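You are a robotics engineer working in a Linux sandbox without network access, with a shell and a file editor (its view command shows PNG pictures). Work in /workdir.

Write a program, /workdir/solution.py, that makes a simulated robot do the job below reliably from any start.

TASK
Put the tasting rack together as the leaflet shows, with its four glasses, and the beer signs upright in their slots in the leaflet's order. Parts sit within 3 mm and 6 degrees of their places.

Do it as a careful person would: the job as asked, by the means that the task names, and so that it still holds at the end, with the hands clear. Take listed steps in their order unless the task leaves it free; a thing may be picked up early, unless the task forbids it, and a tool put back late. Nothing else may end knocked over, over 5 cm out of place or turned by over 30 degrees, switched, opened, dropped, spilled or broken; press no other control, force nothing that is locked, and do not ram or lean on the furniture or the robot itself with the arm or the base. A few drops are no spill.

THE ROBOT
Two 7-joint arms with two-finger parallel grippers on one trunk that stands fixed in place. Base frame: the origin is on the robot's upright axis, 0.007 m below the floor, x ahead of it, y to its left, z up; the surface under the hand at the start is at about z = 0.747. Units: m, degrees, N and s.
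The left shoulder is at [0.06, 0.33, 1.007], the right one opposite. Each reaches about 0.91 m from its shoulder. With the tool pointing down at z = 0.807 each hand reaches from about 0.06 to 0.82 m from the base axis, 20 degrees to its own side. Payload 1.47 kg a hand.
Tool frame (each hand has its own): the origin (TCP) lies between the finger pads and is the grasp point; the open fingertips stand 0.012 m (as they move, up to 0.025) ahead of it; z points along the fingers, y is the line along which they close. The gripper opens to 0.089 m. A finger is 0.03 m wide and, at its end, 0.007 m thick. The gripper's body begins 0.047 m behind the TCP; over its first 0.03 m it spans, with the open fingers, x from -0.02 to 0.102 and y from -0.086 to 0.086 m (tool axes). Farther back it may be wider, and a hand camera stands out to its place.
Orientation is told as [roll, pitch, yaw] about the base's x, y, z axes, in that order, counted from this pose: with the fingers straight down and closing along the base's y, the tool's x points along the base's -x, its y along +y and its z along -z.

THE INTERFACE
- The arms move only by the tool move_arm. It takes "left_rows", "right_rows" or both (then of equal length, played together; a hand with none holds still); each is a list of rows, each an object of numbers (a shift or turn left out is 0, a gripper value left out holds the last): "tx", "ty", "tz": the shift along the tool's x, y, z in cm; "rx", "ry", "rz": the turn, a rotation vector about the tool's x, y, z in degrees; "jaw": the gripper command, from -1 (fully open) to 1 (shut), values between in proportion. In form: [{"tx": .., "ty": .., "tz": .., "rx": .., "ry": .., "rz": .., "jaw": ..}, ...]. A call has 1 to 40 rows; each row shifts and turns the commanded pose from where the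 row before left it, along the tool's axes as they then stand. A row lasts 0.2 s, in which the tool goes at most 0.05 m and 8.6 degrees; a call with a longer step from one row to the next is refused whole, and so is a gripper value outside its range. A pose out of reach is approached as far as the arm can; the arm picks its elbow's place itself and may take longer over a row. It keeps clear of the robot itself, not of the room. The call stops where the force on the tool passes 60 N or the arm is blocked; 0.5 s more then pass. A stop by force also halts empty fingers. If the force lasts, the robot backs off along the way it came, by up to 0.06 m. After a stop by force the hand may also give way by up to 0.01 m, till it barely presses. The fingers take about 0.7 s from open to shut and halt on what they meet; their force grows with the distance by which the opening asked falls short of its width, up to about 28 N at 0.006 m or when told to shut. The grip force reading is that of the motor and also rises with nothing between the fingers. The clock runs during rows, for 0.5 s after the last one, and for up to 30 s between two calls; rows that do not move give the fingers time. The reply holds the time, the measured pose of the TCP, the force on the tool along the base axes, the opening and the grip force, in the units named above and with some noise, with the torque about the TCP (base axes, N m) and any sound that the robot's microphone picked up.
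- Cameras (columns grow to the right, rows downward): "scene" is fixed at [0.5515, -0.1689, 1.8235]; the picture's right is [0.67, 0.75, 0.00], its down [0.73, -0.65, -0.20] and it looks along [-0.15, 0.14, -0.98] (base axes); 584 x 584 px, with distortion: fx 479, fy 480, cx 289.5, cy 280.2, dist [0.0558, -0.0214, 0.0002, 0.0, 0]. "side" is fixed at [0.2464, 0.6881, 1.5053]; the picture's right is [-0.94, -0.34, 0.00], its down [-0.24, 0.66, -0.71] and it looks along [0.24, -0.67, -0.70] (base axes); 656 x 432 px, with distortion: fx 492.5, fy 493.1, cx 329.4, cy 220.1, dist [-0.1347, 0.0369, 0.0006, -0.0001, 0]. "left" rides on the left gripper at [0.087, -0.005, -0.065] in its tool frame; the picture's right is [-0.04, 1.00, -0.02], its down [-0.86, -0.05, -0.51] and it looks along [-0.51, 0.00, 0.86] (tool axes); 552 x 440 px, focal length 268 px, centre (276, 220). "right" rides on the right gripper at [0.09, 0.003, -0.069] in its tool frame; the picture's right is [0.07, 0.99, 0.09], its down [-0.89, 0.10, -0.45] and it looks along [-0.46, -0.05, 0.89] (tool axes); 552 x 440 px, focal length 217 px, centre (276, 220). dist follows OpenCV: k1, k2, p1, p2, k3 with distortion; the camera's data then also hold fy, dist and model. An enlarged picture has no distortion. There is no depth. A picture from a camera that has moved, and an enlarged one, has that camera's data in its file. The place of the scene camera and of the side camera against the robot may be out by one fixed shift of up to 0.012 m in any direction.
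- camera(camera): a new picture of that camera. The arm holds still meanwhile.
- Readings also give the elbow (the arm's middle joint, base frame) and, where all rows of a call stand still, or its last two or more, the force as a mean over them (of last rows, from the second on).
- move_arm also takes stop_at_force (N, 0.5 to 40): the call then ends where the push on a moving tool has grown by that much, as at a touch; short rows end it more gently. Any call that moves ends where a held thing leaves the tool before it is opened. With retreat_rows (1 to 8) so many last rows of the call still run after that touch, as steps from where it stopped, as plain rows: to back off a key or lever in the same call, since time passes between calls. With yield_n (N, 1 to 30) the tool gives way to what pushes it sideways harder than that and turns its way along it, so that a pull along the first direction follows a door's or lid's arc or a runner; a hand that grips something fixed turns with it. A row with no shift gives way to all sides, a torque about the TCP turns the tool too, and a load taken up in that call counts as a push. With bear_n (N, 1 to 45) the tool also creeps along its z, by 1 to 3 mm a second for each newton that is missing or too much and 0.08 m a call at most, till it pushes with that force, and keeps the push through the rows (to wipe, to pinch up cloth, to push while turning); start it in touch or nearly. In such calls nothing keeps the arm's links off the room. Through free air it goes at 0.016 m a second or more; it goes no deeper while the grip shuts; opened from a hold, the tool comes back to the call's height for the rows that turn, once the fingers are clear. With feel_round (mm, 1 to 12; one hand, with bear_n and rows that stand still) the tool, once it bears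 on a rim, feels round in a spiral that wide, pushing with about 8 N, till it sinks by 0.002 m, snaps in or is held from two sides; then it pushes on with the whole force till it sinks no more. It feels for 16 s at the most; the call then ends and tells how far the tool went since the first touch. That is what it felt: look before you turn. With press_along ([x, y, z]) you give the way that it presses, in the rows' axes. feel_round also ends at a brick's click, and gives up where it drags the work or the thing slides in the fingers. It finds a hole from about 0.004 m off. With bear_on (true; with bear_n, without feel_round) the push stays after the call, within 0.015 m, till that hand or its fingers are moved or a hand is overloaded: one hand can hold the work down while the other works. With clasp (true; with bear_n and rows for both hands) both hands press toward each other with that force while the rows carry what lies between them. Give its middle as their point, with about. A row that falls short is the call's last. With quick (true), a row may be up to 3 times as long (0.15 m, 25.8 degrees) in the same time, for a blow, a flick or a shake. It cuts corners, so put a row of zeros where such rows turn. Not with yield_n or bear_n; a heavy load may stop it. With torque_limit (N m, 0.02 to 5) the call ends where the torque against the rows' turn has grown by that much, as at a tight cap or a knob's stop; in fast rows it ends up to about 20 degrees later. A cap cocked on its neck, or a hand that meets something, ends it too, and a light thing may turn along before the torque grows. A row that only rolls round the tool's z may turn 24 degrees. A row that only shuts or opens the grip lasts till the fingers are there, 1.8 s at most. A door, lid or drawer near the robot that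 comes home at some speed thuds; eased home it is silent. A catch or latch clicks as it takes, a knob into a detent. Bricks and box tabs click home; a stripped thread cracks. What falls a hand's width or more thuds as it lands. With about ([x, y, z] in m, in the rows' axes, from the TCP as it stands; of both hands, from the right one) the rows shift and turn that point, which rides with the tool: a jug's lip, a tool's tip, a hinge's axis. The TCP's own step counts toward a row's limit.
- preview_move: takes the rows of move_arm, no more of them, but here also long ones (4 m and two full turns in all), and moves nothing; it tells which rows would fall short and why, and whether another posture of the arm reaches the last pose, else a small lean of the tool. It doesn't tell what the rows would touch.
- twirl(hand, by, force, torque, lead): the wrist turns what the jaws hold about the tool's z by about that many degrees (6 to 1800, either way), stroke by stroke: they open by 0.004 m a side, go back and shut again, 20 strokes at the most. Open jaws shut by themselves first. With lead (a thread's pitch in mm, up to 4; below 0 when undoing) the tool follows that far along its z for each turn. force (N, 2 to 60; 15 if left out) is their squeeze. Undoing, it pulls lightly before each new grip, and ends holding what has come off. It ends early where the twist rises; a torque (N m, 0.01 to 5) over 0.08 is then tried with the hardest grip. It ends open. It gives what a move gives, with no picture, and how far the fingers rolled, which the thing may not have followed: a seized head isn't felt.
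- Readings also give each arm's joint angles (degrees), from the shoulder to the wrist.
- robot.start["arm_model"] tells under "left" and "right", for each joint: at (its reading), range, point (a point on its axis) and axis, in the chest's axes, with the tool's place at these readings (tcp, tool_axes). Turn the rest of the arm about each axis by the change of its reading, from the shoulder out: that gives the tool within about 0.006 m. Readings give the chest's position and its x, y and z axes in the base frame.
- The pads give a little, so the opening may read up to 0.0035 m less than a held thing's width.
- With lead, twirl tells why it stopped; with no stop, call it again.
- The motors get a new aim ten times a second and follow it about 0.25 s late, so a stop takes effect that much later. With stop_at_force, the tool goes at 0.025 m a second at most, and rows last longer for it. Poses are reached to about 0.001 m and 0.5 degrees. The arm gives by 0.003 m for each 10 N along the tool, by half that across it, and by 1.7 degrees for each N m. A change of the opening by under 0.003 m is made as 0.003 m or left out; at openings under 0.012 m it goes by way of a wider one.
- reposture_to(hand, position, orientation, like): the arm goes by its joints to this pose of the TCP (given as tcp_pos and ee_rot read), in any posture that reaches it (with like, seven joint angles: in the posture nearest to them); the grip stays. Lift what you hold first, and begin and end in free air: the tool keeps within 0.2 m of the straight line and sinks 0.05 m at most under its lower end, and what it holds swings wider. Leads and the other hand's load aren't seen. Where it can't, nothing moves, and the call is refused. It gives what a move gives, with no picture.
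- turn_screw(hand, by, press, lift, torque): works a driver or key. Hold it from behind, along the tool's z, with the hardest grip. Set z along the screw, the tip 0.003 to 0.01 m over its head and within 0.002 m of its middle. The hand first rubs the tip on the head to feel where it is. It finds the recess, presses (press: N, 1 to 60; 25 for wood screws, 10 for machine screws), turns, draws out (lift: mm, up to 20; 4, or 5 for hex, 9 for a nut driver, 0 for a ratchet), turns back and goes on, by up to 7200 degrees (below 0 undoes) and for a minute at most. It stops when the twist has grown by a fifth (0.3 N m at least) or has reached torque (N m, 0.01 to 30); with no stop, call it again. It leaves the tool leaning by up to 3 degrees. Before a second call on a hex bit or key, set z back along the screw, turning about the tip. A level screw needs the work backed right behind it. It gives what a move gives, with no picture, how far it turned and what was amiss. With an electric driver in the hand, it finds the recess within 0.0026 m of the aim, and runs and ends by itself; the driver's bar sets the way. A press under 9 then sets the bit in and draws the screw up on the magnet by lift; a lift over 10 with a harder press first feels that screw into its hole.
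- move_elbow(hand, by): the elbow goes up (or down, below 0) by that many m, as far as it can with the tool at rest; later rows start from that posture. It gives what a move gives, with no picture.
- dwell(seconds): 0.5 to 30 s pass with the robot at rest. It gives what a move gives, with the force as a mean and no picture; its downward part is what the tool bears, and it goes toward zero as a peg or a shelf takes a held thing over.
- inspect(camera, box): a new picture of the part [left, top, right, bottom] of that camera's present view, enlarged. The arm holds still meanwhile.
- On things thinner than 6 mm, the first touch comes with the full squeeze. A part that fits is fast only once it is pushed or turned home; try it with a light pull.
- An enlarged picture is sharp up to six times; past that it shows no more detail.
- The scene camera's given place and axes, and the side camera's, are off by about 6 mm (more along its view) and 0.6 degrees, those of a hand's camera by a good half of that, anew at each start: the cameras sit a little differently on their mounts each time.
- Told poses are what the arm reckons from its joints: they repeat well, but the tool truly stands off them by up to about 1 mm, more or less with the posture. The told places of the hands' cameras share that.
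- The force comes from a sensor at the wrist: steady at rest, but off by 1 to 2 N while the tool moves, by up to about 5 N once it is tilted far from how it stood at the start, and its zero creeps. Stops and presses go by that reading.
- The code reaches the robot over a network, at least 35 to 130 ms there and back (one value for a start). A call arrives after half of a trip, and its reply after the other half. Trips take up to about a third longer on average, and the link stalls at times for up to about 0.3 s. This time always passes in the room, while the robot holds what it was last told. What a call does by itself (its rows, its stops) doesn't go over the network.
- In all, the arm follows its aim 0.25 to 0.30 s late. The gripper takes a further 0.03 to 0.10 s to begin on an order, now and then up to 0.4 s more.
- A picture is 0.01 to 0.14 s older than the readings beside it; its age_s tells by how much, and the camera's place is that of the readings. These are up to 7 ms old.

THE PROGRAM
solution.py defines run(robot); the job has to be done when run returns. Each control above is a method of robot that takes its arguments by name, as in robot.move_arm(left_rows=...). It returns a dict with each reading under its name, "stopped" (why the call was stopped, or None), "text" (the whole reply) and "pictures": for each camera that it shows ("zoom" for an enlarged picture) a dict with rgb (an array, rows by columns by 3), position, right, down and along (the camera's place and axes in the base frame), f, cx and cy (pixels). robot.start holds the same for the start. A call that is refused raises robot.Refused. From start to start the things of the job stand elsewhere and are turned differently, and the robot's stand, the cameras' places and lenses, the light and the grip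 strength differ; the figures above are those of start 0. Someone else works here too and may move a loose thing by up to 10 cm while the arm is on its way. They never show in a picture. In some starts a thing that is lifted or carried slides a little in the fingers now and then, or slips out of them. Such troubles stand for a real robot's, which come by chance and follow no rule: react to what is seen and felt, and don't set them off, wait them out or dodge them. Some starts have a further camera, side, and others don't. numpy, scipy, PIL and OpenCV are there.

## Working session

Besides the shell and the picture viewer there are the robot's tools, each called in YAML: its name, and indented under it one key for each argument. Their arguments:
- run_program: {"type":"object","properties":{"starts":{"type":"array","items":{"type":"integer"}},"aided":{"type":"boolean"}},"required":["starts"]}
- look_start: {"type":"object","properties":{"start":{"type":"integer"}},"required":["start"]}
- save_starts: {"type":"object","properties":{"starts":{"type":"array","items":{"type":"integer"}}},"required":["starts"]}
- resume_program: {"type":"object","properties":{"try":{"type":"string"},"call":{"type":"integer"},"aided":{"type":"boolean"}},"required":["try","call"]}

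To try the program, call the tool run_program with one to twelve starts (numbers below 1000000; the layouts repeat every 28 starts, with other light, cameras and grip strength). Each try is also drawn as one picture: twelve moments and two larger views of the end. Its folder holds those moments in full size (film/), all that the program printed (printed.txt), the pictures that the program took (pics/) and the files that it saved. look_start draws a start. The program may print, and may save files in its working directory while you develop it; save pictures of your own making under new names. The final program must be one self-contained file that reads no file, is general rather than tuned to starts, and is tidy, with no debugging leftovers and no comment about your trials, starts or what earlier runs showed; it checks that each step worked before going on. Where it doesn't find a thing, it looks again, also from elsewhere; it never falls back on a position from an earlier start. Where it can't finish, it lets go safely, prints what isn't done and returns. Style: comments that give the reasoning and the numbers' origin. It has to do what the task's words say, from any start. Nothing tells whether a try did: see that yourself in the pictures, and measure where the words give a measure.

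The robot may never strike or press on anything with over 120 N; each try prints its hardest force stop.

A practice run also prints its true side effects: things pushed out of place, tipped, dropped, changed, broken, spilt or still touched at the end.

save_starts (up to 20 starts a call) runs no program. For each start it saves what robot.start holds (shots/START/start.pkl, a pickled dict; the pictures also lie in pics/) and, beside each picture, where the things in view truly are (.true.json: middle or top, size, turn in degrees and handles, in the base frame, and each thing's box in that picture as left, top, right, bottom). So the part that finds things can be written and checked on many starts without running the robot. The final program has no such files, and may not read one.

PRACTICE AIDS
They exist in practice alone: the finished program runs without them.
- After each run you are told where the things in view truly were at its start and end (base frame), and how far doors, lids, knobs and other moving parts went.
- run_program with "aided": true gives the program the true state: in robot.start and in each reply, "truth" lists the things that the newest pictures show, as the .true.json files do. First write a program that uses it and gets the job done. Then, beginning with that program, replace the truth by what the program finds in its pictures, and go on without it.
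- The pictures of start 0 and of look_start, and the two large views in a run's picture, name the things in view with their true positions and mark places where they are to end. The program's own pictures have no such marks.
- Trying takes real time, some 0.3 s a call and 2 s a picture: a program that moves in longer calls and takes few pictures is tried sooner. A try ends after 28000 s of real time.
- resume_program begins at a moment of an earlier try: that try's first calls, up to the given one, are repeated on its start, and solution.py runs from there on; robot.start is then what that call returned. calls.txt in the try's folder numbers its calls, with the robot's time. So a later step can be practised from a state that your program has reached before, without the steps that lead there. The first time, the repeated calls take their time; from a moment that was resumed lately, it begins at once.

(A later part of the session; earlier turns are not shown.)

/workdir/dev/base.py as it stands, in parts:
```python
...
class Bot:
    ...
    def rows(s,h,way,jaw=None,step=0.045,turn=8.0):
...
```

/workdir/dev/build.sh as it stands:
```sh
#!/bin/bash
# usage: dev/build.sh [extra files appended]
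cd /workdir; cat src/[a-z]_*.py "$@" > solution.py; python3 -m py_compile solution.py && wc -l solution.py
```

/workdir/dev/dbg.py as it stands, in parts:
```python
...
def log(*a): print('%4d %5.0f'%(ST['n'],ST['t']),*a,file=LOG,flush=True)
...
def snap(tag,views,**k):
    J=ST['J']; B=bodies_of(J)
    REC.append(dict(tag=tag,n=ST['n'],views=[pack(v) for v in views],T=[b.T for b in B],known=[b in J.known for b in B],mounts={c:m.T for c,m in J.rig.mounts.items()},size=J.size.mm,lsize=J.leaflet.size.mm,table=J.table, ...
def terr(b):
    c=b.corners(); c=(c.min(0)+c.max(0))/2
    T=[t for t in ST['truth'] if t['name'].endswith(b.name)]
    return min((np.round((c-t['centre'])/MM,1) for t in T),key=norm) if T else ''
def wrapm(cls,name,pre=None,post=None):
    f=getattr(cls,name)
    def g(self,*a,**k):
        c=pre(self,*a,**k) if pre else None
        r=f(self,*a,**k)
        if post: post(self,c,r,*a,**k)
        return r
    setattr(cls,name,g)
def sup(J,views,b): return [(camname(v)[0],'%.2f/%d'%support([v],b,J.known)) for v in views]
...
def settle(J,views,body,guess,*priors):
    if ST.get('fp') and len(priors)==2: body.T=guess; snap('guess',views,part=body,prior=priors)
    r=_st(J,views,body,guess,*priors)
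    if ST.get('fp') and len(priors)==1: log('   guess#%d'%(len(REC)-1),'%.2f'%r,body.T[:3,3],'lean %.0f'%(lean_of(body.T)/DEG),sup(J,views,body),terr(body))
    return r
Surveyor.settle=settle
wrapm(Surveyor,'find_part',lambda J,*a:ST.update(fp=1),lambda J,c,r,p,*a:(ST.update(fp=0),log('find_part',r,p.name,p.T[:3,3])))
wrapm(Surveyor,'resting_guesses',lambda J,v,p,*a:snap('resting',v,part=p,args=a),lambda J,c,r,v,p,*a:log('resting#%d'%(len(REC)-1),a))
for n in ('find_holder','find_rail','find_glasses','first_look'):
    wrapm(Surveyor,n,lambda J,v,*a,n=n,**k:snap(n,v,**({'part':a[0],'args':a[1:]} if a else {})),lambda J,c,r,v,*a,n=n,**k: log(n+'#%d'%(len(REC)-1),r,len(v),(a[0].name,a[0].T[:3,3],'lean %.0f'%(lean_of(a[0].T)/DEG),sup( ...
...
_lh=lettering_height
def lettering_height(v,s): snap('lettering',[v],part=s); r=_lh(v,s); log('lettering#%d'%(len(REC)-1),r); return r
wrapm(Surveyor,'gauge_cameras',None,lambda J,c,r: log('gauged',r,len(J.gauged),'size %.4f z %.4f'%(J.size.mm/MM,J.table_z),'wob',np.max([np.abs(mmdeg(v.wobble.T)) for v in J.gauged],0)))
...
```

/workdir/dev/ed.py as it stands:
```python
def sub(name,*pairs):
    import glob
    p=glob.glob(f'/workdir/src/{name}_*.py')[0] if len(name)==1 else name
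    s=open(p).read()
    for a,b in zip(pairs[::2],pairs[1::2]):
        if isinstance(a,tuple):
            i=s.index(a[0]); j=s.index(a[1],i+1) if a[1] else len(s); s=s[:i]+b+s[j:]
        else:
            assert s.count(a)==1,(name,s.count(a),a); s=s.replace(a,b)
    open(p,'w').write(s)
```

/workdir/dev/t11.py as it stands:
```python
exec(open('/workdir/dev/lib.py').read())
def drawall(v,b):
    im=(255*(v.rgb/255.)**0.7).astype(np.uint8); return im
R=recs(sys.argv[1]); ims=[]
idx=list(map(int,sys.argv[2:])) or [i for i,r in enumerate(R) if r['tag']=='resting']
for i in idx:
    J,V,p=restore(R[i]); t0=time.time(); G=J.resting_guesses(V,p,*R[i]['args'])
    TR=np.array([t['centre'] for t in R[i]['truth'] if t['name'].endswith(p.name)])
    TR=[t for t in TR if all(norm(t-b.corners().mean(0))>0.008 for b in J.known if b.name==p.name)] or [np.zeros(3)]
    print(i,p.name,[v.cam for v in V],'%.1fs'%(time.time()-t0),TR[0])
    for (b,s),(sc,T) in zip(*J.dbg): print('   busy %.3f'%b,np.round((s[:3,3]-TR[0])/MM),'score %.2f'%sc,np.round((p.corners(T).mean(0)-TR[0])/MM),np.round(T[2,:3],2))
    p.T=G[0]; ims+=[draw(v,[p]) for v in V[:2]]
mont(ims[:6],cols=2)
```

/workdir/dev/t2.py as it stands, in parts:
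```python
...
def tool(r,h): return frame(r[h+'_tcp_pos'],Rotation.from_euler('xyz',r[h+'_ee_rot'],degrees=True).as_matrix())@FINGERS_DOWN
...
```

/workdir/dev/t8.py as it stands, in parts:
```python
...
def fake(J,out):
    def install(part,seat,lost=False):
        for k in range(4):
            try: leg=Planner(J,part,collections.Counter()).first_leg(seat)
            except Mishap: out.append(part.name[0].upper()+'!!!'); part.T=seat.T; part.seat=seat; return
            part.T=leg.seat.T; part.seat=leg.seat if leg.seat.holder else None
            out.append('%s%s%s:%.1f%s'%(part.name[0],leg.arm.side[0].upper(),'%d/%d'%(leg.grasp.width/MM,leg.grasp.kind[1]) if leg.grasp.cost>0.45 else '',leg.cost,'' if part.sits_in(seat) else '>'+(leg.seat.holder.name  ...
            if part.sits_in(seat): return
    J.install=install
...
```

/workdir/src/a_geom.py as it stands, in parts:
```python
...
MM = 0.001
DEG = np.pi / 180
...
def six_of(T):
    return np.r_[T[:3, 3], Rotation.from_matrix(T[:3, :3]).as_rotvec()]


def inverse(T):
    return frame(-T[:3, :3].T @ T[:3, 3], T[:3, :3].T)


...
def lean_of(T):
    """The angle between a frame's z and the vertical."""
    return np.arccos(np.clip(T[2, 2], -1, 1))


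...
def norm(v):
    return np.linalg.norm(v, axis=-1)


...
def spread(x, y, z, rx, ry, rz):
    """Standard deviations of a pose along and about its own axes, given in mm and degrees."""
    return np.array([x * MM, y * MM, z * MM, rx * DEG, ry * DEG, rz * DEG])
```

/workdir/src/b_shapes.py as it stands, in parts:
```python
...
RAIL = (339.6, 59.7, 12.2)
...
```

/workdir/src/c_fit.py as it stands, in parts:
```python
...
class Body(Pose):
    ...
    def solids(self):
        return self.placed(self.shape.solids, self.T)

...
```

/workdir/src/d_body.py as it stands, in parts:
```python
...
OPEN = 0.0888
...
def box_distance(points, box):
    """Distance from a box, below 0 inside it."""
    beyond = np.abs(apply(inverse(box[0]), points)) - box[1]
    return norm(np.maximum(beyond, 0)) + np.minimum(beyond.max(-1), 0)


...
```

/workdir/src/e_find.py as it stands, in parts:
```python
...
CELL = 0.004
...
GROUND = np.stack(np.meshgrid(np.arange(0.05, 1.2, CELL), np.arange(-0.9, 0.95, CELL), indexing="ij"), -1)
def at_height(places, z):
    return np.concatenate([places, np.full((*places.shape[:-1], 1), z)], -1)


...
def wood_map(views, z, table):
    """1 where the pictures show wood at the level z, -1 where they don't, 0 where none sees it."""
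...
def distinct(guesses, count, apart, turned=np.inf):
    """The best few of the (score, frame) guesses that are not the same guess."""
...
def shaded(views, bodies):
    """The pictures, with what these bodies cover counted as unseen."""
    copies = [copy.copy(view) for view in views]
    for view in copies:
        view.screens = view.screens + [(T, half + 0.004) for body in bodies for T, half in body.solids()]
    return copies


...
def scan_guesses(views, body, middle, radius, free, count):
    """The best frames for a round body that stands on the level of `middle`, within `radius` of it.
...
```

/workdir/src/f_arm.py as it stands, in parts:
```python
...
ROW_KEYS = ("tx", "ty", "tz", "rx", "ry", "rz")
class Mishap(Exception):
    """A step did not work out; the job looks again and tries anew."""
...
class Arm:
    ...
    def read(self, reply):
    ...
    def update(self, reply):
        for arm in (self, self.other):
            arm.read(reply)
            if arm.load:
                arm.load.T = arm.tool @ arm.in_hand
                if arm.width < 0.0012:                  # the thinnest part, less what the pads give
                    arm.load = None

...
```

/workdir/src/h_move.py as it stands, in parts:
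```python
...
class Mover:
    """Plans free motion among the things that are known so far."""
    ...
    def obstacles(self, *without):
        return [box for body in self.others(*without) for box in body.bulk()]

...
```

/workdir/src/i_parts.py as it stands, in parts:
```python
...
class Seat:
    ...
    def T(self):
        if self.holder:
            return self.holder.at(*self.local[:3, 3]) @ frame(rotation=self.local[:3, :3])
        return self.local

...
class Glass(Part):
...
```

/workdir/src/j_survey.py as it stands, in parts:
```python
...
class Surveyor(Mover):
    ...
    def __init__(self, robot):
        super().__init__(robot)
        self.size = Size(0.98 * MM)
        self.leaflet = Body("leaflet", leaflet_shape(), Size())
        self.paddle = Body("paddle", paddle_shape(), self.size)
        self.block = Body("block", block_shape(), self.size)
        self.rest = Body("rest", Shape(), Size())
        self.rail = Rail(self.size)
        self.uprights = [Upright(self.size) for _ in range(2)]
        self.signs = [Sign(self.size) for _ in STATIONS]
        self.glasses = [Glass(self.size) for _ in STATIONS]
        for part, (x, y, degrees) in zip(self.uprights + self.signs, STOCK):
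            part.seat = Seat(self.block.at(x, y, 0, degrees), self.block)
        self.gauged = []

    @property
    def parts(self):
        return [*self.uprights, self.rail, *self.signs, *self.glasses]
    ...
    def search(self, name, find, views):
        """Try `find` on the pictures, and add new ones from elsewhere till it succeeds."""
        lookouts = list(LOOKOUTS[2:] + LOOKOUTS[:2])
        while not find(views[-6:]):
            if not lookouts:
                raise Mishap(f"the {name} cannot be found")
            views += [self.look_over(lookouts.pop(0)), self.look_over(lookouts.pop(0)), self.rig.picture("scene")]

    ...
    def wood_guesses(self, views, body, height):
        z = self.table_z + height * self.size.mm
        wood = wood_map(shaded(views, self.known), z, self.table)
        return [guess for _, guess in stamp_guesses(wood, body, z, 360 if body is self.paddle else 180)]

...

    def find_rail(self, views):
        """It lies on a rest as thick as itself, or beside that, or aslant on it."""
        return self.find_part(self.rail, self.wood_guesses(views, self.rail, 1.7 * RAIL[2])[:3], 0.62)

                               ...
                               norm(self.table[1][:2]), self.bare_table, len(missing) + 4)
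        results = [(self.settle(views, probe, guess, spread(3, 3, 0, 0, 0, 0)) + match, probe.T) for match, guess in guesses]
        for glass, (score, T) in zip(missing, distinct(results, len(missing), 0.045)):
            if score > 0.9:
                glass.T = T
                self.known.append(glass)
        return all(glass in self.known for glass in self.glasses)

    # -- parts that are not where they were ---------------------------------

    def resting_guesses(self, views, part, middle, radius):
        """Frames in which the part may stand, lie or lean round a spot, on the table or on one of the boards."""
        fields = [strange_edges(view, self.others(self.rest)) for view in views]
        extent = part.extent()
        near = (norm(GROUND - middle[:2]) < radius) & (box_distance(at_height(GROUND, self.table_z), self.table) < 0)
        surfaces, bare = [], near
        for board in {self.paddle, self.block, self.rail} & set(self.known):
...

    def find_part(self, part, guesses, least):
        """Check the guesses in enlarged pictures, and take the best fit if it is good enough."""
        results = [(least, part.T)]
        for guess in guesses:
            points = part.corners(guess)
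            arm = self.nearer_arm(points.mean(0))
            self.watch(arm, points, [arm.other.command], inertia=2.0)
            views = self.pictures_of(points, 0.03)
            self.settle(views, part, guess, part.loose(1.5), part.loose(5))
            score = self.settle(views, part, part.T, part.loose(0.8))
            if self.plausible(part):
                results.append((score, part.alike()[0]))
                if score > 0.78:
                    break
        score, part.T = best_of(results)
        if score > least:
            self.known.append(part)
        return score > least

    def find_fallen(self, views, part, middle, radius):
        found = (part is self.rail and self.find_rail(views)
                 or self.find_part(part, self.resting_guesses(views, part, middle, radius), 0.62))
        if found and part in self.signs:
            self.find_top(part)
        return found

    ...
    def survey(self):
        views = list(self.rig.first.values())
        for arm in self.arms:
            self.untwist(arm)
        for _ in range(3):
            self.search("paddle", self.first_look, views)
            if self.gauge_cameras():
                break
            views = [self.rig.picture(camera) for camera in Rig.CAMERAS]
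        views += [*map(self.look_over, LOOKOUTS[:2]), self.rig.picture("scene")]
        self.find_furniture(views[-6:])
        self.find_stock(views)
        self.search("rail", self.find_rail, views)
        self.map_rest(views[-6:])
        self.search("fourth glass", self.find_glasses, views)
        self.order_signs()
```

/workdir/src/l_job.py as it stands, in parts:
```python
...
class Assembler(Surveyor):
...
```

```bash
cd /workdir && python3 - <<'E'
exec(open('dev/ed.py').read())
sub('j',('    def find_rail(','    # -- parts that are not'),'''    def rail_guesses(self, views):
        """It lies on a rest as thick as itself, or beside that, or aslant on it."""
        return self.wood_guesses(views, self.rail, 1.7 * RAIL[2])[:2]

    def map_rest(self, views):
        """Whatever further wood shows near the rail is its rest, which the fingers must spare."""
        z = self.table_z + RAIL[2] * MM
        wood = wood_map(shaded(views, self.known), z, self.table)
        cells = at_height(GROUND[::2, ::2][wood[::2, ::2] > 0.3], z)
        half = np.array([CELL / MM, CELL / MM, RAIL[2] / 2])
        self.rest.shape.keep_out = [(cell / MM - Z * half, half) for cell in cells if norm(cell - self.rail.T[:3, 3]) < 0.24]
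        self.known.append(self.rest)
        self.unseen = [(T, half + 0.03 * Z) for T, half in self.rail.solids()]

    def bare_table(self, points):
        """Where on the table nothing is known or likely to stand."""
        points = at_height(points[..., :2], self.table_z + 0.01)
        free = box_distance(points, self.table) < -0.01
        for box in self.obstacles(self.rest) + self.unseen:
            free &= box_distance(points, box) > 0.012
        return free

    def glass_guesses(self, views, count):
        """The frames of up to so many glasses that are not known, standing anywhere on the table."""
        probe = Glass(self.size)
        guesses = scan_guesses(shaded(views, [self.leaflet]), probe, at_height(self.table[0][:2, 3], self.table_z),
                               norm(self.table[1][:2]), self.bare_table, count + 4)
        results = [(self.settle(views, probe, guess, spread(3, 3, 0, 0, 0, 0)) + match, probe.T) for match, guess in guesses]
        return [T for score, T in distinct(results, count, 0.045) if score > 0.9]

    def find_glasses(self, views):
        missing = [glass for glass in self.glasses if glass not in self.known]
        for glass, glass.T in zip(missing, self.glass_guesses(views, len(missing))):
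            self.known.append(glass)
        return all(glass in self.known for glass in self.glasses)

''','''        self.gauged = []

    @property''','''        self.gauged = []
        self.unseen = []                                # the space that the rail hides at first

    @property''',
'''        found = (part is self.rail and self.find_rail(views)
                 or self.find_part(part, self.resting_guesses(views, part, middle, radius), 0.62))
''','''        found = (part is self.rail and self.find_part(part, self.rail_guesses(views))
                 or part in self.glasses and self.find_part(part, self.glass_guesses(views, 1))
                 or self.find_part(part, self.resting_guesses(views, part, middle, radius)))
''','def find_part(self, part, guesses, least):','def find_part(self, part, guesses, least=0.62):',
'self.search("rail", self.find_rail, views)','self.search("rail", lambda newest: self.find_part(self.rail, self.rail_guesses(newest)), views)')
sub('dev/dbg.py',"for n in ('find_holder','find_rail','find_glasses','first_look'):","for n in ('find_holder','find_glasses','first_look'):",
"lambda J,c,r,v,p,*a:log('resting#%d'%(len(REC)-1),a))","lambda J,c,r,v,p,*a:log('resting#%d'%(len(REC)-1),a,[(round(float(b),2),round(float(s),2)) for (b,_),(s,_) in zip(*J.dbg)]))",
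"'lean %.0f'%(lean_of(body.T)/DEG),sup(J,views,body),terr(body))\n    return r","np.round(body.T[2,:3],2),sup(J,views,body),terr(body))\n    return r",
"def lettering_height(v,s): snap('lettering',[v],part=s); r=_lh(v,s);","def lettering_height(v,s,b): snap('lettering',[v],part=s); r=_lh(v,s,b);")
E
cat > dev/drop.py <<'E'

# practice only: open the fingers once during the first carry of each chosen part
DROPS=dict(upright=2,rail=0,sign=4,glass=0)
DROPPED=set()
_roam=Mover.roam
def roam(J,arm,path,width):
    p=arm.load
    if p is None or p in DROPPED or DROPS[p.name]<=0 or len(path)<6: return _roam(J,arm,path,width)
    DROPPED.add(p); DROPS[p.name]-=1
    rng=np.random.default_rng(int(abs(arm.tool[0,3])*1e5)+ST['n'])
    k=int(rng.integers(3,len(path)+1)); path=path+[path[-1]]*3; rows=[]
    for i,pose in enumerate(path[:min(k+3,40)]):
        step=six_of(inverse(arm.command)@pose)*np.repeat([100,1/DEG],3); rows.append(dict(zip(ROW_KEYS,step.tolist()))); arm.command=pose
    for r in rows[-3:]: r['jaw']=float(np.clip(1-2*(arm.width+0.02)/OPEN,-1,1))
    arm.update(arm.robot.move_arm(**{arm.side+'_rows':rows})); arm.load=None; arm.command=arm.tool
    log('DROP',p.name,k,'of',len(path)-3,p.T[:3,3])
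    raise Mishap('dropped on purpose')
Mover.roam=roam
_ia=Assembler.install_all
def install_all(J,places):
    places=list(places)
    try: _ia(J,places)
    except Mishap:
        if places[0][0].name!='sign' or DROPS['glass']<=0: raise
    if places[0][0].name=='sign' and DROPS['glass']<=0: raise Mishap('end of the drop test')
Assembler.install_all=install_all
wrapm(Assembler,'install',None,lambda J,c,r,p,*a,**k: log('INSTALLED',p.name,r))
E
dev/build.sh dev/dbg.py dev/drop.py && python3 dev/t11.py 17_23 17 && python3 dev/t8.py 0 6
```

```text
2505 solution.py
17 upright ['left', 'right'] 3.6s [ 0.341 -0.053  0.764]
   busy 0.612 [ -3.  -3. -28.] score 0.75 [ 0. -0.  0.] [-1.   -0.02  0.01]
   busy 0.463 [ 25.  29. -11.] score 0.47 [10.  4. 14.] [-1.   -0.05  0.01]
   busy 0.409 [193. 113. -28.] score 0.25 [178. 111.   7.] [-0.29  0.12  0.95]
   busy 0.393 [ 61. 201. -11.] score 0.48 [ 77. 218.  21.] [-0.    0.3   0.95]
   busy 0.363 [245.  61. -28.] score 0.21 [257.  68.  -7.] [ 0.15 -0.87 -0.48]Traceback (most recent call last):
  File "/workdir/dev/t8.py", line 30, in <module>
    out=[]; fake(J,out); J.assemble(); print(s,' '.join(out),'%.0fs'%(time.time()-t0),flush=True)
                         ~~~~~~~~~~^^
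  File "/workdir/src/l_job.py", line 234, in assemble
    self.install_all(far_first(zip(self.uprights, mortises)))
    ~~~~~~~~~~~~~~~~^^^^^^^^^^^^^^^^^^^^^^^^^^^^^^^^^^^^^^^^^
  File "/workdir/src/l_job.py", line 217, in install_all
    raise Mishap(f"the {part.name} could not be fitted")
Mishap: the upright could not be fitted
```

```bash
cd /workdir && sed -i 's/part.seat=seat; return$/part.seat=seat; return True/; s/if part.sits_in(seat): return$/if part.sits_in(seat): return True/' dev/t8.py && (python3 dev/t8.py 0 14 > /tmp/a.txt & python3 dev/t8.py 14 28 > /tmp/b.txt; wait; cat /tmp/a.txt /tmp/b.txt)
```

```text
0 uR:1.6 uR:1.0 rR:1.4 sR:1.6 sR:1.9 sR:1.2 sR:1.3 gR:1.0 gL:1.4 gL:0.8 gL:1.3 1s
1 uR:1.8 uR:1.3 rL:1.3 sR:1.7 sR:1.5 sR:1.7 sR:1.2 gL53/-12:1.3 gL:1.0 gL:1.2 gL:1.6 1s
2 uR:1.7 uR:1.0 rR:1.9 sR:1.7 sR:1.5 sR:1.3 sR:1.5 gL:1.5 gL51/-12:1.6 gL:1.3 gL51/12:2.1 1s
3 uR62/24:5.2 uR:1.2 rL:1.4 sR49/12:4.2 sR:2.2 sR:2.2 sR:1.7 gL:0.9 gL:1.3 gL56/24:3.0 gL56/24:4.0 1s
4 uL:3.0 uR:1.1 rR:2.4 sL45/0:3.0 sR:2.3 sR:1.8 sR:1.5 gL51/12:2.1 gL:0.9 gL:1.2 gL:1.3 1s
5 uR:2.0 uR:1.3 rR:1.7 sR:2.2 sR:1.7 sR:1.3 sR:1.5 gL:1.2 gL51/-12:2.0 gL51/-12:1.7 gL:1.2 1s
6 uL12/12:3.8 uR:1.2 rL:1.2 sL:2.6 sR:2.6 sR:2.1 sR:1.8 gL:0.9 gL:1.1 gL:1.0 gL55/-12:1.8 1s
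7 uR:4.3>paddle uL55/0:1.8 uR11/12:2.2 rL:1.4 sR4/12:4.1 sR:2.9 sR:3.2 sR:2.0 gL:1.0 gL:1.1 gL:0.9 gL:1.0 2s
8 uR:2.2 uR:0.9 rR:1.4 sR46/-12:3.2 sR:1.7 sR46/-12:3.6 sR:1.1 gL:1.3 gL:1.2 gL:1.2 gL:1.6 1s
9 uR62/24:4.9 uR:1.4 rL:1.4 sR:2.8 sR:2.3 sR:2.7 sR:1.5 gL:1.0 gL:1.2 gL:0.8 gL:1.0 1s
10 uR60/24:4.8 uR:1.0 rL:1.4 sR:2.7 sR:2.6 sR:1.5 sR:1.4 gL:1.0 gL:0.9 gL:1.1 gL:1.4 1s
11 uR54/12:3.9 uR:1.2 rL27/10:3.0 sR:2.6 sR:1.7 sR:1.5 sR:1.5 gL49/12:2.0 gL:1.1 gL:0.9 gL:1.5 1s
12 uR:2.1 uR12/-12:1.7 rR:1.7 sR:2.4 sR:2.0 sR:1.6 sR:2.0 gL56/-12:1.8 gL56/-12:1.8 gL:1.1 gL:1.0 1s
13 uL:2.5 uR:1.4 rL28/18:4.5 sL:2.2 sL:2.2 sR:2.1 sR:1.9 gL:1.3 gL:1.2 gL:1.2 gL:1.1 2s
14 uL11/-24:4.6 uR:1.5 rL:1.4 sR:3.5 sR:2.5 sR:2.5 sR:1.7 gL:1.2 gL:0.9 gL:0.9 gL:1.3 1s
15 uR12/12:3.0 uR:1.4 rL:1.3 sR:2.3 sR:2.2 sR:1.6 sR:1.5 gL:1.0 gL:1.0 gL55/-12:1.4 gL:1.1 1s
16 uR:1.8 uR:1.3 rL:1.4 sR:1.9 sR:1.7 sR:1.5 sR:1.3 gL:1.3 gL53/-12:1.4 gL:1.1 gL:1.6 1s
17 uR55/12:3.1 uR:1.1 rL:1.4 sR:2.1 sR:1.7 sR:1.6 sR:1.2 gL:0.9 gL:1.3 gL:0.9 gL:1.1 1s
18 uR59/0:2.5 uR12/12:2.7 rR28/10:3.0 sR47/12:3.2 sR:1.6 sR47/12:4.1 sR:1.5 gL53/12:2.5 gL53/-12:1.9 gL:1.2 gL:1.1 1s
19 uR:1.7 uR:1.2 rR28/18:4.8 sR:1.5 sR:1.4 sR:1.3 sR:1.5 gL:1.1 gL:1.3 gL:1.1 gL52/12:2.5 1s
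20 uR12/12:2.8 uR:1.2 rR:1.7 sR:1.7 sR:1.6 sR:1.5 sR:1.3 gL54/12:2.5 gL:1.1 gL:1.1 gL:1.4 1s
21 uR12/12:2.6 uR:1.2 rL:1.4 sR:2.2 sR:2.0 sR:1.6 sR:1.7 gL:0.9 gL:1.2 gL:1.2 gL56/-12:1.7 1s
22 uR:2.3 uR:1.0 rL:1.1 sR:2.1 sR:1.9 sR:1.7 sR:1.5 gL:1.2 gL:0.9 gL54/-12:1.7 gL:1.4 1s
23 uL:2.9 uR11/-24:2.3 rL:1.2 sL:2.3 sL:2.1 sL:2.2 sR:1.3 gL:1.4 gL:0.9 gL:1.3 gL:1.1 1s
24 uR11/12:3.4 uR:1.4 rR:2.8 sR45/12:4.1 sR:2.0 sR:1.6 sR45/12:4.5 gL:1.4 gL:1.8 gL52/-12:1.5 gL:1.0 1s
25 uR:3.4>paddle uL:1.5 uR:1.2 rL60/0:2.2 sR:4.0>paddle sL:1.5 sR47/12:4.0 sR:1.8 sR:1.3 gL54/36:4.4 gL:1.1 gL:1.1 gL54/12:2.3 2s
26 uR:2.7 uR:1.3 rL:1.3 sR:2.4 sR:2.1 sR:1.9 sR:1.7 gL:1.3 gL55/-12:1.3 gL:1.0 gL:0.9 1s
27 uR11/12:3.3 uR:1.4 rR54/0:3.4 sR:2.0 sR:1.7 sR:1.4 sR:1.4 gL:1.1 gL:0.9 gL:1.2 gR:1.1 1s
```

run_program:
  starts: [0,1,2,23]
  aided: true

```text
start 0: the program ran to its end; ended at 1006 s after 612 calls; force stops 0; side effects: none; picture: runs/018_start0/film.png
truly, at the start (base frame, m): tasting paddle middle [0.46, -0.058, 0.756], turned -108.0 degrees; rack upright middle [0.407, -0.436, 0.786], turned 94.0 degrees; rack upright middle [0.509, -0.429, 0.786], turned 92.0 degrees; glass rail middle [0.635, -0.054, 0.764], turned -95.0 degrees; tasting glass middle [0.34, 0.001, 0.794], turned 124.0 degrees; tasting glass middle [0.396, 0.334, 0.794], turned 171.0 degrees; tasting glass middle [0.399, 0.172, 0.794], turned -103.0 degrees; tasting glass middle [0.667, 0.391, 0.794], turned 123.0 degrees; red beer sign middle [0.426, -0.352, 0.777], turned 94.0 degrees; green beer sign middle [0.373, -0.355, 0.777], turned 94.0 degrees; yellow beer sign middle [0.479, -0.348, 0.777], turned 94.0 degrees; black beer sign middle [0.533, -0.345, 0.777], turned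 94.0 degrees; slotted block middle [0.455, -0.386, 0.756], turned -86.0 degrees; wooden rest middle [0.613, -0.017, 0.752], turned -110.0 degrees
truly, at the end (base frame, m): tasting paddle middle [0.459, -0.058, 0.756], turned -108.0 degrees; rack upright middle [0.539, 0.118, 0.786], turned 72.0 degrees; rack upright middle [0.444, -0.168, 0.786], turned 72.0 degrees; glass rail middle [0.492, -0.025, 0.812], turned -108.0 degrees; tasting glass middle [0.34, 0.001, 0.794], turned 124.0 degrees; tasting glass middle [0.396, 0.334, 0.794], turned 171.0 degrees; tasting glass middle [0.399, 0.172, 0.794], turned -103.0 degrees; tasting glass middle [0.667, 0.391, 0.794], turned 123.0 degrees; red beer sign middle [0.502, 0.188, 0.768], turned -108.0 degrees; green beer sign middle [0.447, 0.026, 0.777], turned -109.0 degrees; yellow beer sign middle [0.427, -0.04, 0.777], turned -109.0 degrees; black beer sign middle [0.405, -0.103, 0.777], turned -108.0 degrees; wooden rest middle [0.613, -0.017, 0.752], turned -110.0 degrees; slotted block middle [0.455, -0.386, 0.756], turned -86.0 degrees; rack leaflet middle [0.821, -0.102, 0.89], turned -99.0 degrees
Looking again: dropped on purpose.
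Looking again: dropped on purpose.
Looking again: dropped on purpose.
Looking again: no hand can bring the sign to its place.
Looking again: no hand can bring the sign to its place.
Looking again: no hand can bring the sign to its place.
Looking again: dropped on purpose.
Looking again: the sign is not where it should be.
Looking again: no hand can bring the sign to its place.
Looking again: dropped on purpose.
Looking again: dropped on purpose.
Looking again: no hand can bring the sign to its place.
Looking again: no hand can bring the sign to its place.
Looking again: no hand can bring the sign to its place.
Giving up: the sign could not be fitted.
Not in place: sign, glass, glass, glass, glass.
BAD bygg u[(0.3), (0.3)] r[(1.2)] s[(0.8), (1.3), (0.9), (67.6)] g[(172.2), (153.5), (163.4), (161.0)]

start 1: the program ran to its end; ended at 932 s after 626 calls; force stops 0; side effects: none; picture: runs/018_start1/film.png
truly, at the start (base frame, m): tasting paddle middle [0.45, 0.063, 0.749], turned 81.0 degrees; rack upright middle [0.385, -0.348, 0.779], turned 86.0 degrees; rack upright middle [0.487, -0.355, 0.779], turned 86.0 degrees; glass rail middle [0.579, 0.124, 0.758], turned 107.0 degrees; tasting glass middle [0.287, 0.117, 0.787], turned -171.0 degrees; tasting glass middle [0.489, 0.472, 0.787], turned 28.0 degrees; tasting glass middle [0.391, 0.385, 0.787], turned 105.0 degrees; tasting glass middle [0.632, 0.336, 0.787], turned -2.0 degrees; red beer sign middle [0.416, -0.268, 0.771], turned 86.0 degrees; green beer sign middle [0.363, -0.264, 0.771], turned 86.0 degrees; yellow beer sign middle [0.521, -0.276, 0.771], turned -94.0 degrees; black beer sign middle [0.468, -0.272, 0.771], turned -94.0 degrees; slotted block middle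 [0.439, -0.306, 0.749], turned -94.0 degrees; wooden rest middle [0.577, 0.102, 0.746], turned -99.0 degrees
truly, at the end (base frame, m): tasting paddle middle [0.45, 0.063, 0.749], turned 81.0 degrees; rack upright middle [0.4, -0.121, 0.779], turned 81.0 degrees; rack upright middle [0.447, 0.173, 0.779], turned -100.0 degrees; glass rail middle [0.423, 0.026, 0.805], turned 81.0 degrees; tasting glass middle [0.287, 0.117, 0.787], turned -171.0 degrees; tasting glass middle [0.489, 0.472, 0.787], turned 28.0 degrees; tasting glass middle [0.391, 0.385, 0.787], turned 105.0 degrees; tasting glass middle [0.632, 0.336, 0.787], turned -2.0 degrees; red beer sign middle [0.464, -0.082, 0.771], turned 81.0 degrees; green beer sign middle [0.475, -0.016, 0.771], turned -99.0 degrees; yellow beer sign middle [0.485, 0.05, 0.771], turned -99.0 degrees; black beer sign middle [0.496, 0.116, 0.771], turned -99.0 degrees; wooden rest middle [0.577, 0.102, 0.746], turned -99.0 degrees; rack leaflet middle [0.777, -0.019, 0.867], turned -85.0 degrees; slotted block middle [0.439, -0.306, 0.749], turned -94.0 degrees
Looking again: dropped on purpose.
Looking again: dropped on purpose.
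Looking again: dropped on purpose.
Looking again: the sign cannot be found.
Looking again: dropped on purpose.
Looking again: dropped on purpose.
Looking again: the sign is not where it should be.
Looking again: dropped on purpose.
Looking again: the sign is not where it should be.
Looking again: the sign cannot be found.
Giving up: end of the drop test.
Not in place: glass, glass, glass, glass.
BAD bygr u[(0.3), (0.3)] r[(0.8)] s[(1.0), (0.8), (0.9), (1.0)] g[(153.7), (154.2), (181.5), (226.3)]

start 2: the program ran to its end; ended at 655 s after 383 calls; force stops 0; side effects: none; picture: runs/018_start2/film.png
truly, at the start (base frame, m): tasting paddle middle [0.465, 0.016, 0.75], turned 91.0 degrees; rack upright middle [0.479, -0.383, 0.779], turned 53.0 degrees; rack upright middle [0.558, -0.441, 0.779], turned 53.0 degrees; glass rail middle [0.688, -0.043, 0.759], turned -80.0 degrees; tasting glass middle [0.483, 0.257, 0.787], turned -97.0 degrees; tasting glass middle [0.37, 0.328, 0.787], turned 50.0 degrees; tasting glass middle [0.675, 0.312, 0.787], turned -39.0 degrees; tasting glass middle [0.756, 0.211, 0.787], turned -140.0 degrees; red beer sign middle [0.627, -0.394, 0.771], turned 53.0 degrees; green beer sign middle [0.504, -0.303, 0.771], turned 53.0 degrees; yellow beer sign middle [0.586, -0.364, 0.771], turned 53.0 degrees; black beer sign middle [0.545, -0.333, 0.771], turned 53.0 degrees; slotted block middle [0.545, -0.376, 0.75], turned -127.0 degrees; wooden rest middle [0.681, -0.047, 0.747], turned -83.0 degrees
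truly, at the end (base frame, m): tasting paddle middle [0.466, 0.016, 0.75], turned 91.0 degrees; rack upright middle [0.451, -0.168, 0.779], turned 91.0 degrees; rack upright middle [0.444, 0.12, 0.779], turned -89.0 degrees; glass rail middle [0.448, -0.023, 0.804], turned -89.0 degrees; tasting glass middle [0.483, 0.257, 0.787], turned -97.0 degrees; tasting glass middle [0.37, 0.328, 0.787], turned 50.0 degrees; tasting glass middle [0.675, 0.312, 0.787], turned -39.0 degrees; tasting glass middle [0.756, 0.211, 0.787], turned -140.0 degrees; red beer sign middle [0.505, -0.12, 0.771], turned 91.0 degrees; green beer sign middle [0.504, -0.055, 0.771], turned 92.0 degrees; yellow beer sign middle [0.502, 0.01, 0.771], turned 92.0 degrees; black beer sign middle [0.501, 0.075, 0.771], turned -89.0 degrees; wooden rest middle [0.681, -0.047, 0.747], turned -83.0 degrees; rack leaflet middle [0.882, -0.076, 0.87], turned -97.0 degrees; slotted block middle [0.528, -0.394, 0.75], turned -127.0 degrees
Looking again: dropped on purpose.
Looking again: dropped on purpose.
Looking again: dropped on purpose.
Looking again: dropped on purpose.
Looking again: dropped on purpose.
Looking again: dropped on purpose.
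Giving up: end of the drop test.
Not in place: glass, glass, glass, glass.
BAD bygr u[(0.3), (0.3)] r[(1.5)] s[(0.8), (0.3), (0.7), (0.2)] g[(188.2), (251.7), (315.9), (380.3)]

start 23: the program ran to its end; ended at 1017 s after 611 calls; force stops 0; side effects: none; picture: runs/018_start23/film.png
truly, at the start (base frame, m): tasting paddle middle [0.42, 0.17, 0.745], turned 90.0 degrees; rack upright middle [0.308, -0.23, 0.773], turned 85.0 degrees; rack upright middle [0.402, -0.238, 0.773], turned 87.0 degrees; glass rail middle [0.591, 0.173, 0.754], turned 95.0 degrees; tasting glass middle [0.603, 0.642, 0.78], turned 151.0 degrees; tasting glass middle [0.423, 0.457, 0.78], turned 54.0 degrees; tasting glass middle [0.326, 0.522, 0.78], turned 134.0 degrees; tasting glass middle [0.568, 0.447, 0.78], turned 136.0 degrees; yellow beer sign middle [0.289, -0.153, 0.765], turned 85.0 degrees; green beer sign middle [0.337, -0.157, 0.765], turned 85.0 degrees; red beer sign middle [0.386, -0.161, 0.765], turned 85.0 degrees; black beer sign middle [0.435, -0.165, 0.765], turned 85.0 degrees; wooden rest middle [0.588, 0.194, 0.742], turned -96.0 degrees; slotted block middle [0.359, -0.192, 0.745], turned -95.0 degrees; rack leaflet middle [0.805, 0.103, 0.879], turned -91.0 degrees
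truly, at the end (base frame, m): tasting paddle middle [0.421, 0.17, 0.745], turned 90.0 degrees; rack upright middle [0.403, -0.005, 0.773], turned 90.0 degrees; rack upright middle [0.401, 0.269, 0.773], turned -90.0 degrees; glass rail middle [0.403, 0.132, 0.797], turned 90.0 degrees; tasting glass middle [0.603, 0.642, 0.78], turned 151.0 degrees; tasting glass middle [0.423, 0.457, 0.78], turned 54.0 degrees; tasting glass middle [0.326, 0.522, 0.78], turned 134.0 degrees; tasting glass middle [0.568, 0.447, 0.78], turned 136.0 degrees; yellow beer sign middle [0.456, 0.04, 0.765], turned 91.0 degrees; green beer sign middle [0.431, 0.102, 0.756], turned 105.0 degrees; red beer sign middle [0.455, 0.164, 0.765], turned -90.0 degrees; black beer sign middle [0.454, 0.226, 0.765], turned 90.0 degrees; slotted block middle [0.359, -0.192, 0.745], turned -95.0 degrees; wooden rest middle [0.587, 0.194, 0.742], turned -96.0 degrees; rack leaflet middle [0.805, 0.103, 0.879], turned -91.0 degrees
Looking again: dropped on purpose.
Looking again: the fingers met something on their way to the upright.
Looking again: dropped on purpose.
Looking again: dropped on purpose.
Looking again: dropped on purpose.
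Looking again: dropped on purpose.
Looking again: no hand can bring the sign to its place.
Looking again: the sign cannot be found.
Looking again: the sign is not where it should be.
Looking again: dropped on purpose.
Looking again: the fingers closed to 0 mm on the sign.
Looking again: no hand can bring the sign to its place.
Looking again: no hand can bring the sign to its place.
Looking again: no hand can bring the sign to its place.
Giving up: the sign could not be fitted.
Not in place: sign, glass, glass, glass, glass.
BAD brg/90y u[(0.2), (0.2)] r[(1.3)] s[(0.7), (1.0), (25.5), (1.1)] g[(233.6), (295.3), (357.0), (418.8)]
```

```bash
cd /workdir && cat > dev/d.sh <<'E'
#!/bin/bash
# digest of a drop run
grep -E "DROP|MISHAP|PLAN|INSTALLED|resting|lettering|guess#[0-9]+ 0\.[6-9]|blocked|Trace" runs/$1/log.txt | grep -v "on purpose" | sed -E 's/array//g; s/ +/ /g; s/, /,/g' | cut -c1-${2:-170}
E
chmod +x dev/d.sh; dev/d.sh 018_start0
```

```text
 33 61 guess#2 0.97 [ 0.637 -0.054 0.769] [0.03 0.17 0.99] [('l','0.97/116'),('r','0.98/135'),('s','1.00/228')] [ 0.6 0.2 -0.7]
 36 71 PLAN upright 1.55 right w12 (180,0,0) [ 0. 0. 53.] from [ 0.407 -0.436 0.765] to [0.539 0.118 0.765] paddle 
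 45 91 DROP upright 14 of 26 [ 0.511 -0. 0.886]
 52 100 resting#8 (([ 0.511,-0. ,0.746]),0.14) [(0.87,0.46),(0.63,0.38),(0.56,0.34),(0.53,0.49),(0.49,0.31)]
 62 100 resting#12 (([ 0.511,-0. ,0.746]),0.25) [(0.85,0.48),(0.59,0.37),(0.56,0.52),(0.46,0.47),(0.44,0.31)]
 80 125 resting#18 (([ 0.511,-0. ,0.746]),inf) [(0.54,0.21),(0.43,0.22),(0.43,0.44),(0.39,0.21),(0.39,0.21)]
 96 157 resting#22 (([ 0.511,-0. ,0.746]),inf) [(0.76,0.37),(0.63,0.44),(0.58,0.35),(0.56,0.38),(0.51,0.23)]
 111 186 resting#26 (([ 0.511,-0. ,0.746]),inf) [(0.85,0.51),(0.71,0.71),(0.67,0.5),(0.6,0.53),(0.53,0.44)]
 113 186 guess#27 0.86 [ 0.517 -0.148 0.761] [ 0.31 -0.95 -0.02] [('r','0.98/94'),('s','0.81/82')] [-0.4 -0.3 -1.5]
 113 186 PLAN upright 15.96 right w68 (90,-54,90) [ 11. -17. 21.] from [ 0.517 -0.148 0.761] to [0.57 0.245 0.752] None RELAY
 127 229 PLAN upright 5.56 left w60 (90,-45,0) [ -0. -18. 36.] from [0.57 0.246 0.753] to [0.539 0.118 0.765] paddle 
 146 263 INSTALLED upright True
 146 263 PLAN upright 1.03 right w12 (180,0,0) [ 0. 0. 53.] from [ 0.51 -0.429 0.765] to [ 0.445 -0.168 0.765] paddle 
 155 282 DROP upright 14 of 17 [ 0.445 -0.168 0.796]
 163 288 resting#38 (([ 0.445,-0.168,0.746]),0.14) [(0.85,0.46),(0.51,0.29),(0.5,0.33),(0.46,0.55),(0.34,0.34)]
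 165 288 guess#39 0.80 [ 0.444 -0.168 0.764] [-0.01 -0. 1. ] [('l','0.74/61'),('r','0.93/60')] [ 0.1 0.1 -0.9]
 165 288 INSTALLED upright True
 165 288 PLAN rail 2.12 right w60 (180,0,0) [ 0. 0. 11.] from [ 0.637 -0.054 0.769] to [ 0.492 -0.025 0.818] paddle 
 181 320 INSTALLED rail True
 181 320 PLAN sign 1.61 right w5 (0,0,0) [ 0. 0. 47.] from [ 0.426 -0.352 0.765] to [0.469 0.09 0.765] paddle 
 190 339 DROP sign 17 of 23 [0.469 0.09 0.855]
 198 346 resting#48 (([0.469,0.09 ,0.746]),0.14) [(0.88,0.77),(0.62,0.36),(0.6,0.48),(0.59,0.26),(0.58,0.33)]
 200 346 guess#49 0.94 [0.502 0.188 0.755] [ 0. -0. 1.] [('l','0.97/93'),('r','1.00/55')] [-0.1 0.1 -0.6]
 202 346 lettering#50 -1.2571912953266249
 202 346 lettering#51 -0.3992895823063616
 202 346 MISHAP no hand can bring the sign to its place
 207 366 guess#52 0.87 [0.502 0.188 0.78 ] [ 0. -0. -1.] [('l','0.87/66'),('r','0.94/92')] [-0.4 -0.1 -0.2]
 207 366 MISHAP no hand can bring the sign to its place
 210 375 guess#53 0.88 [0.502 0.188 0.78 ] [ 0.01 -0. -1. ] [('l','0.91/93'),('r','0.90/91')] [-0.3 -0.2 -0.1]
 210 375 MISHAP no hand can bring the sign to its place
 210 375 INSTALLED sign False
 210 375 PLAN sign 1.84 right w5 (0,0,0) [ 0. 0. 47.] from [ 0.372 -0.355 0.765] to [0.448 0.025 0.765] paddle 
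 219 402 DROP sign 6 of 22 [ 0.394 -0.242 0.883]
 227 412 resting#57 (([ 0.394,-0.242,0.746]),0.14) [(1.0,0.62),(0.61,0.44),(0.57,0.34),(0.56,0.34),(0.56,0.33)]
 236 412 resting#61 (([ 0.394,-0.242,0.746]),0.25) [(0.82,0.66),(0.82,0.59),(0.55,0.43),(0.54,0.39),(0.53,0.3)]
 252 434 resting#67 (([ 0.394,-0.242,0.746]),inf) [(0.84,0.55),(0.82,0.59),(0.81,0.52),(0.71,0.48),(0.58,0.51)]
 256 443 guess#69 0.72 [0.638 0.101 0.753] [-0.02 0.2 0.98] [('l','0.78/63')] [135.7 -89.7 -2.4]
 261 450 lettering#71 1.2717101489836102
 261 450 lettering#72 0.020026458983950484
 261 450 PLAN sign 2.25 left w5 (180,0,0) [ 0. 0. 47.] from [0.639 0.101 0.752] to [0.448 0.025 0.765] paddle 
 266 461 MISHAP the sign is not where it should be
 274 467 resting#75 (([0.639,0.101,0.746]),0.14) [(0.77,0.57),(0.54,0.38),(0.52,0.4),(0.52,0.82),(0.47,0.33)]
 282 467 resting#79 (([0.639,0.101,0.746]),0.25) [(0.76,0.5),(0.73,0.46),(0.62,0.38),(0.55,0.37),(0.55,0.34)]
 288 480 guess#82 0.67 [ 0.497 -0.018 0.775] [-0.01 -0.97 -0.26] [('r','0.74/42'),('s','0.75/13')] [ 6.7 -209.8 3.7]
 291 481 lettering#83 -0.8202005105551927
 291 481 lettering#84 -0.0002012604537234378
 291 481 MISHAP no hand can bring the sign to its place
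 297 497 resting#86 (([ 0.52 ,-0.024,0.746]),0.14) [(0.82,0.49),(0.77,0.39),(0.76,0.41),(0.75,0.37),(0.75,0.62)]
 306 503 resting#90 (([ 0.52 ,-0.024,0.746]),0.25) [(0.88,0.69),(0.76,0.38),(0.75,0.65),(0.73,0.49),(0.72,0.48)]
 326 523 resting#96 (([ 0.52 ,-0.024,0.746]),inf) [(0.79,0.5),(0.59,0.22),(0.58,0.2),(0.57,0.28),(0.57,0.22)]
 341 555 resting#100 (([ 0.52 ,-0.024,0.746]),inf) [(0.95,0.65),(0.88,0.56),(0.67,0.37),(0.64,0.42),(0.56,0.3)]
 357 577 resting#104 (([ 0.52 ,-0.024,0.746]),inf) [(0.94,0.73),(0.92,0.83),(0.82,0.47),(0.68,0.77),(0.58,0.36)]
 372 591 resting#108 (([ 0.52 ,-0.024,0.746]),inf) [(1.0,0.65),(0.93,0.6),(0.83,0.72),(0.63,0.54),(0.59,0.52)]
 376 597 guess#109 0.86 [ 0.327 -0.323 0.749] [-0. 1. 0.] [('l','0.93/48'),('r','0.83/63'),('s','0.90/55')] [-0.3 0.4 0.1]
 381 602 lettering#110 0.10684589643210346
 381 602 lettering#111 1.6131730584519084
 381 602 lettering#112 0.16054869370834093
 381 602 PLAN sign 21.58 right w48 (270,-108,0) [ 0. 24. 5.] from [ 0.327 -0.323 0.749] to [ 0.517 -0.245 0.749] None RELAY
 396 638 PLAN sign 11.37 right w48 (270,-36,0) [ 0. 22. 40.] from [ 0.518 -0.244 0.749] to [ 0.426 -0.352 0.765] block RELAY
 415 679 PLAN sign 1.45 right w5 (180,0,0) [ 0. 0. 47.] from [ 0.425 -0.352 0.764] to [0.448 0.025 0.765] paddle 
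 434 711 INSTALLED sign True
 434 711 PLAN sign 1.18 right w5 (0,0,0) [ 0. 0. 47.] from [ 0.479 -0.349 0.765] to [ 0.426 -0.039 0.765] paddle 
 442 726 DROP sign 8 of 20 [ 0.445 -0.155 0.884]
 449 734 resting#129 (([ 0.445,-0.155,0.746]),0.14) [(0.89,0.66),(0.67,0.4),(0.58,0.32),(0.57,0.45),(0.56,0.32)]
 458 734 resting#133 (([ 0.445,-0.155,0.746]),0.25) [(0.9,0.68),(0.69,0.31),(0.57,0.38),(0.56,0.37),(0.55,0.29)]
 479 759 resting#139 (([ 0.445,-0.155,0.746]),inf) [(0.9,0.66),(0.78,0.42),(0.58,0.3),(0.55,0.26),(0.55,0.23)]
 493 783 resting#143 (([ 0.445,-0.155,0.746]),inf) [(0.95,0.64),(0.89,0.54),(0.68,0.57),(0.56,0.3),(0.52,0.29)]
 501 793 guess#145 0.89 [ 0.447 -0.213 0.771] [-1. -0. -0.] [('r','0.92/48'),('s','1.00/33')] [ 0.3 -0. 0.8]
 504 798 lettering#146 1.0795682998675407
 504 798 lettering#147 0.013679891642669535
 504 798 PLAN sign 7.24 right w5 (0,-36,0) [-15. 0. 35.] from [ 0.447 -0.213 0.771] to [ 0.425 -0.352 0.765] block RELAY
 525 834 PLAN sign 1.18 right w5 (180,0,0) [ 0. 0. 47.] from [ 0.425 -0.352 0.765] to [ 0.426 -0.039 0.765] paddle 
 543 866 INSTALLED sign True
 543 866 PLAN sign 1.28 right w5 (0,0,0) [ 0. 0. 47.] from [ 0.533 -0.345 0.765] to [ 0.405 -0.104 0.765] paddle 
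 551 881 DROP sign 6 of 19 [ 0.478 -0.242 0.883]
 559 890 resting#162 (([ 0.478,-0.242,0.746]),0.14) [(0.86,0.64),(0.81,0.39),(0.79,0.42),(0.71,0.63),(0.66,0.33)]
 564 890 guess#164 0.94 [ 0.476 -0.239 0.749] [ 0.01 -1. -0. ] [('l','1.00/19'),('r','1.00/76')] [-0.6 -0. -0.3]
 566 890 lettering#165 5.982549638948823e-07
 566 890 lettering#166 1.8119737238126568
 566 890 PLAN sign 17.11 right w43 (90,-90,90) [ 0. -22. 12.] from [ 0.476 -0.239 0.749] to [ 0.659 -0.409 0.749] None RELAY
 579 928 PLAN sign 8.24 right w48 (90,-36,0) [ -0. -22. 40.] from [ 0.659 -0.408 0.748] to [ 0.405 -0.104 0.765] paddle 
 597 965 INSTALLED sign True
 603 982 guess#174 0.92 [0.502 0.187 0.781] [ 0. -0.01 -1. ] [('l','0.96/93'),('r','1.00/16')] [-0.3 -0.9 0.5]
 603 982 MISHAP no hand can bring the sign to its place
 606 991 guess#175 0.92 [0.502 0.187 0.781] [-0. -0. -1.] [('l','0.96/93'),('r','1.00/16')] [-0.2 -0.7 0.4]
 606 991 MISHAP no hand can bring the sign to its place
 609 999 guess#176 0.89 [0.502 0.187 0.781] [ 0.01 -0. -1. ] [('l','0.94/93'),('r','0.94/16')] [-0.2 -0.7 0.4]
 609 999 MISHAP no hand can bring the sign to its place
 609 999 INSTALLED sign False
 609 999 MISHAP the sign could not be fitted
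```

```bash
cd /workdir && python3 dev/t11.py 18_0 12 57 129; grep -E "guess#(58|62|63|130|134|140|144) " runs/018_start0/log.txt | cut -c1-200
```

```text
12 upright ['left', 'right'] 3.6s [ 0.521 -0.168  0.762]
   busy 0.847 [ 45.  56. -16.] score 0.48 [13. 55. 17.] [ 0.62 -0.58  0.53]
   busy 0.593 [77. 88.  7.] score 0.37 [ 54. 106.  40.] [ 0.71 -0.35  0.61]
   busy 0.563 [-19.  44.   3.] score 0.52 [ 1. 14. 12.] [0.15 0.98 0.13]
   busy 0.459 [ 97. 124. -16.] score 0.47 [ 63. 109.  19.] [-0.   -0.32 -0.95]
   busy 0.437 [117. 220.   7.] score 0.31 [ 95. 240.  43.] [ 0.15 -0.48 -0.86]
57 sign ['left', 'right'] 3.0s [ 0.316 -0.328  0.749]
   busy 1.003 [-6.  4. -3.] score 0.62 [2. 3. 4.] [-0.07  0.97  0.22]
   busy 0.614 [30. 12. 16.] score 0.44 [15. 27. 51.] [-0.89  0.07  0.45]
   busy 0.572 [78. 72. -3.] score 0.34 [81. 83.  7.] [ 0.14  0.97 -0.18]
   busy 0.563 [114. 144.  69.] score 0.34 [100. 142.  93.] [ 0.49 -0.72  0.49]
   busy 0.560 [114. 184.  16.] score 0.33 [122. 163.  39.] [-1.   -0.06 -0.03]
129 sign ['left', 'right'] 3.1s [ 0.443 -0.225  0.77 ]
   busy 0.887 [127. 105. -24.] score 0.66 [143. 100.  -2.] [-0.15  0.61  0.78]
   busy 0.674 [ 43. 173.  48.] score 0.40 [ 33. 164.  72.] [-0.57  0.63 -0.53]
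   busy 0.576 [ 27. 197.  -5.] score 0.32 [  6. 175.  19.] [ 0.09 -0.08  0.99]
   busy 0.565 [-17. -35. -24.] score 0.45 [-11. -26.   3.] [-0.99 -0.03  0.16]
   busy 0.561 [ 63. 169. -24.] score 0.32 [ 72. 143.   3.] [-0.31 -0.19  0.93]
 229   412    guess#58 0.57 [ 0.309 -0.33   0.749] [-0.1   0.97  0.24] [('l', '0.56/63'), ('r', '0.63/66')] [3.9 4.1 2.8]
 239   412    guess#62 0.35 [ 0.581 -0.099  0.759] [0.33 0.47 0.82] [('l', '0.39/55'), ('r', '0.48/33'), ('s', '0.21/38')] [ 46.  252.4  -8.3]
 241   412    guess#63 0.55 [ 0.309 -0.328  0.751] [ 0.02 -0.98  0.2 ] [('l', '0.60/63'), ('r', '0.55/66')] [4.5 4.6 4.3]
 452   734    guess#130 0.44 [ 0.585 -0.132  0.758] [-0.12  0.59  0.8 ] [('l', '0.83/65'), ('r', '0.28/66'), ('s', '0.31/46')] [142.5 100.3  -1.9]
 461   734    guess#134 0.42 [ 0.588 -0.123  0.759] [-0.12  0.56  0.82] [('l', '0.37/64'), ('r', '0.47/66'), ('s', '0.44/46')] [146.3 109.1  -1.1]
 482   767    guess#140 0.55 [0.642 0.101 0.752] [-0.01  0.2   0.98] [('l', '0.72/64'), ('r', '0.45/41')] [139.2 -89.8  -4.3]
 499   793    guess#144 0.54 [0.666 0.088 0.759] [-0.    0.87  0.5 ] [('l', '0.43/76'), ('r', '0.80/15'), ('s', '0.63/55')] [ 160.1 -110.    -2.7]
```

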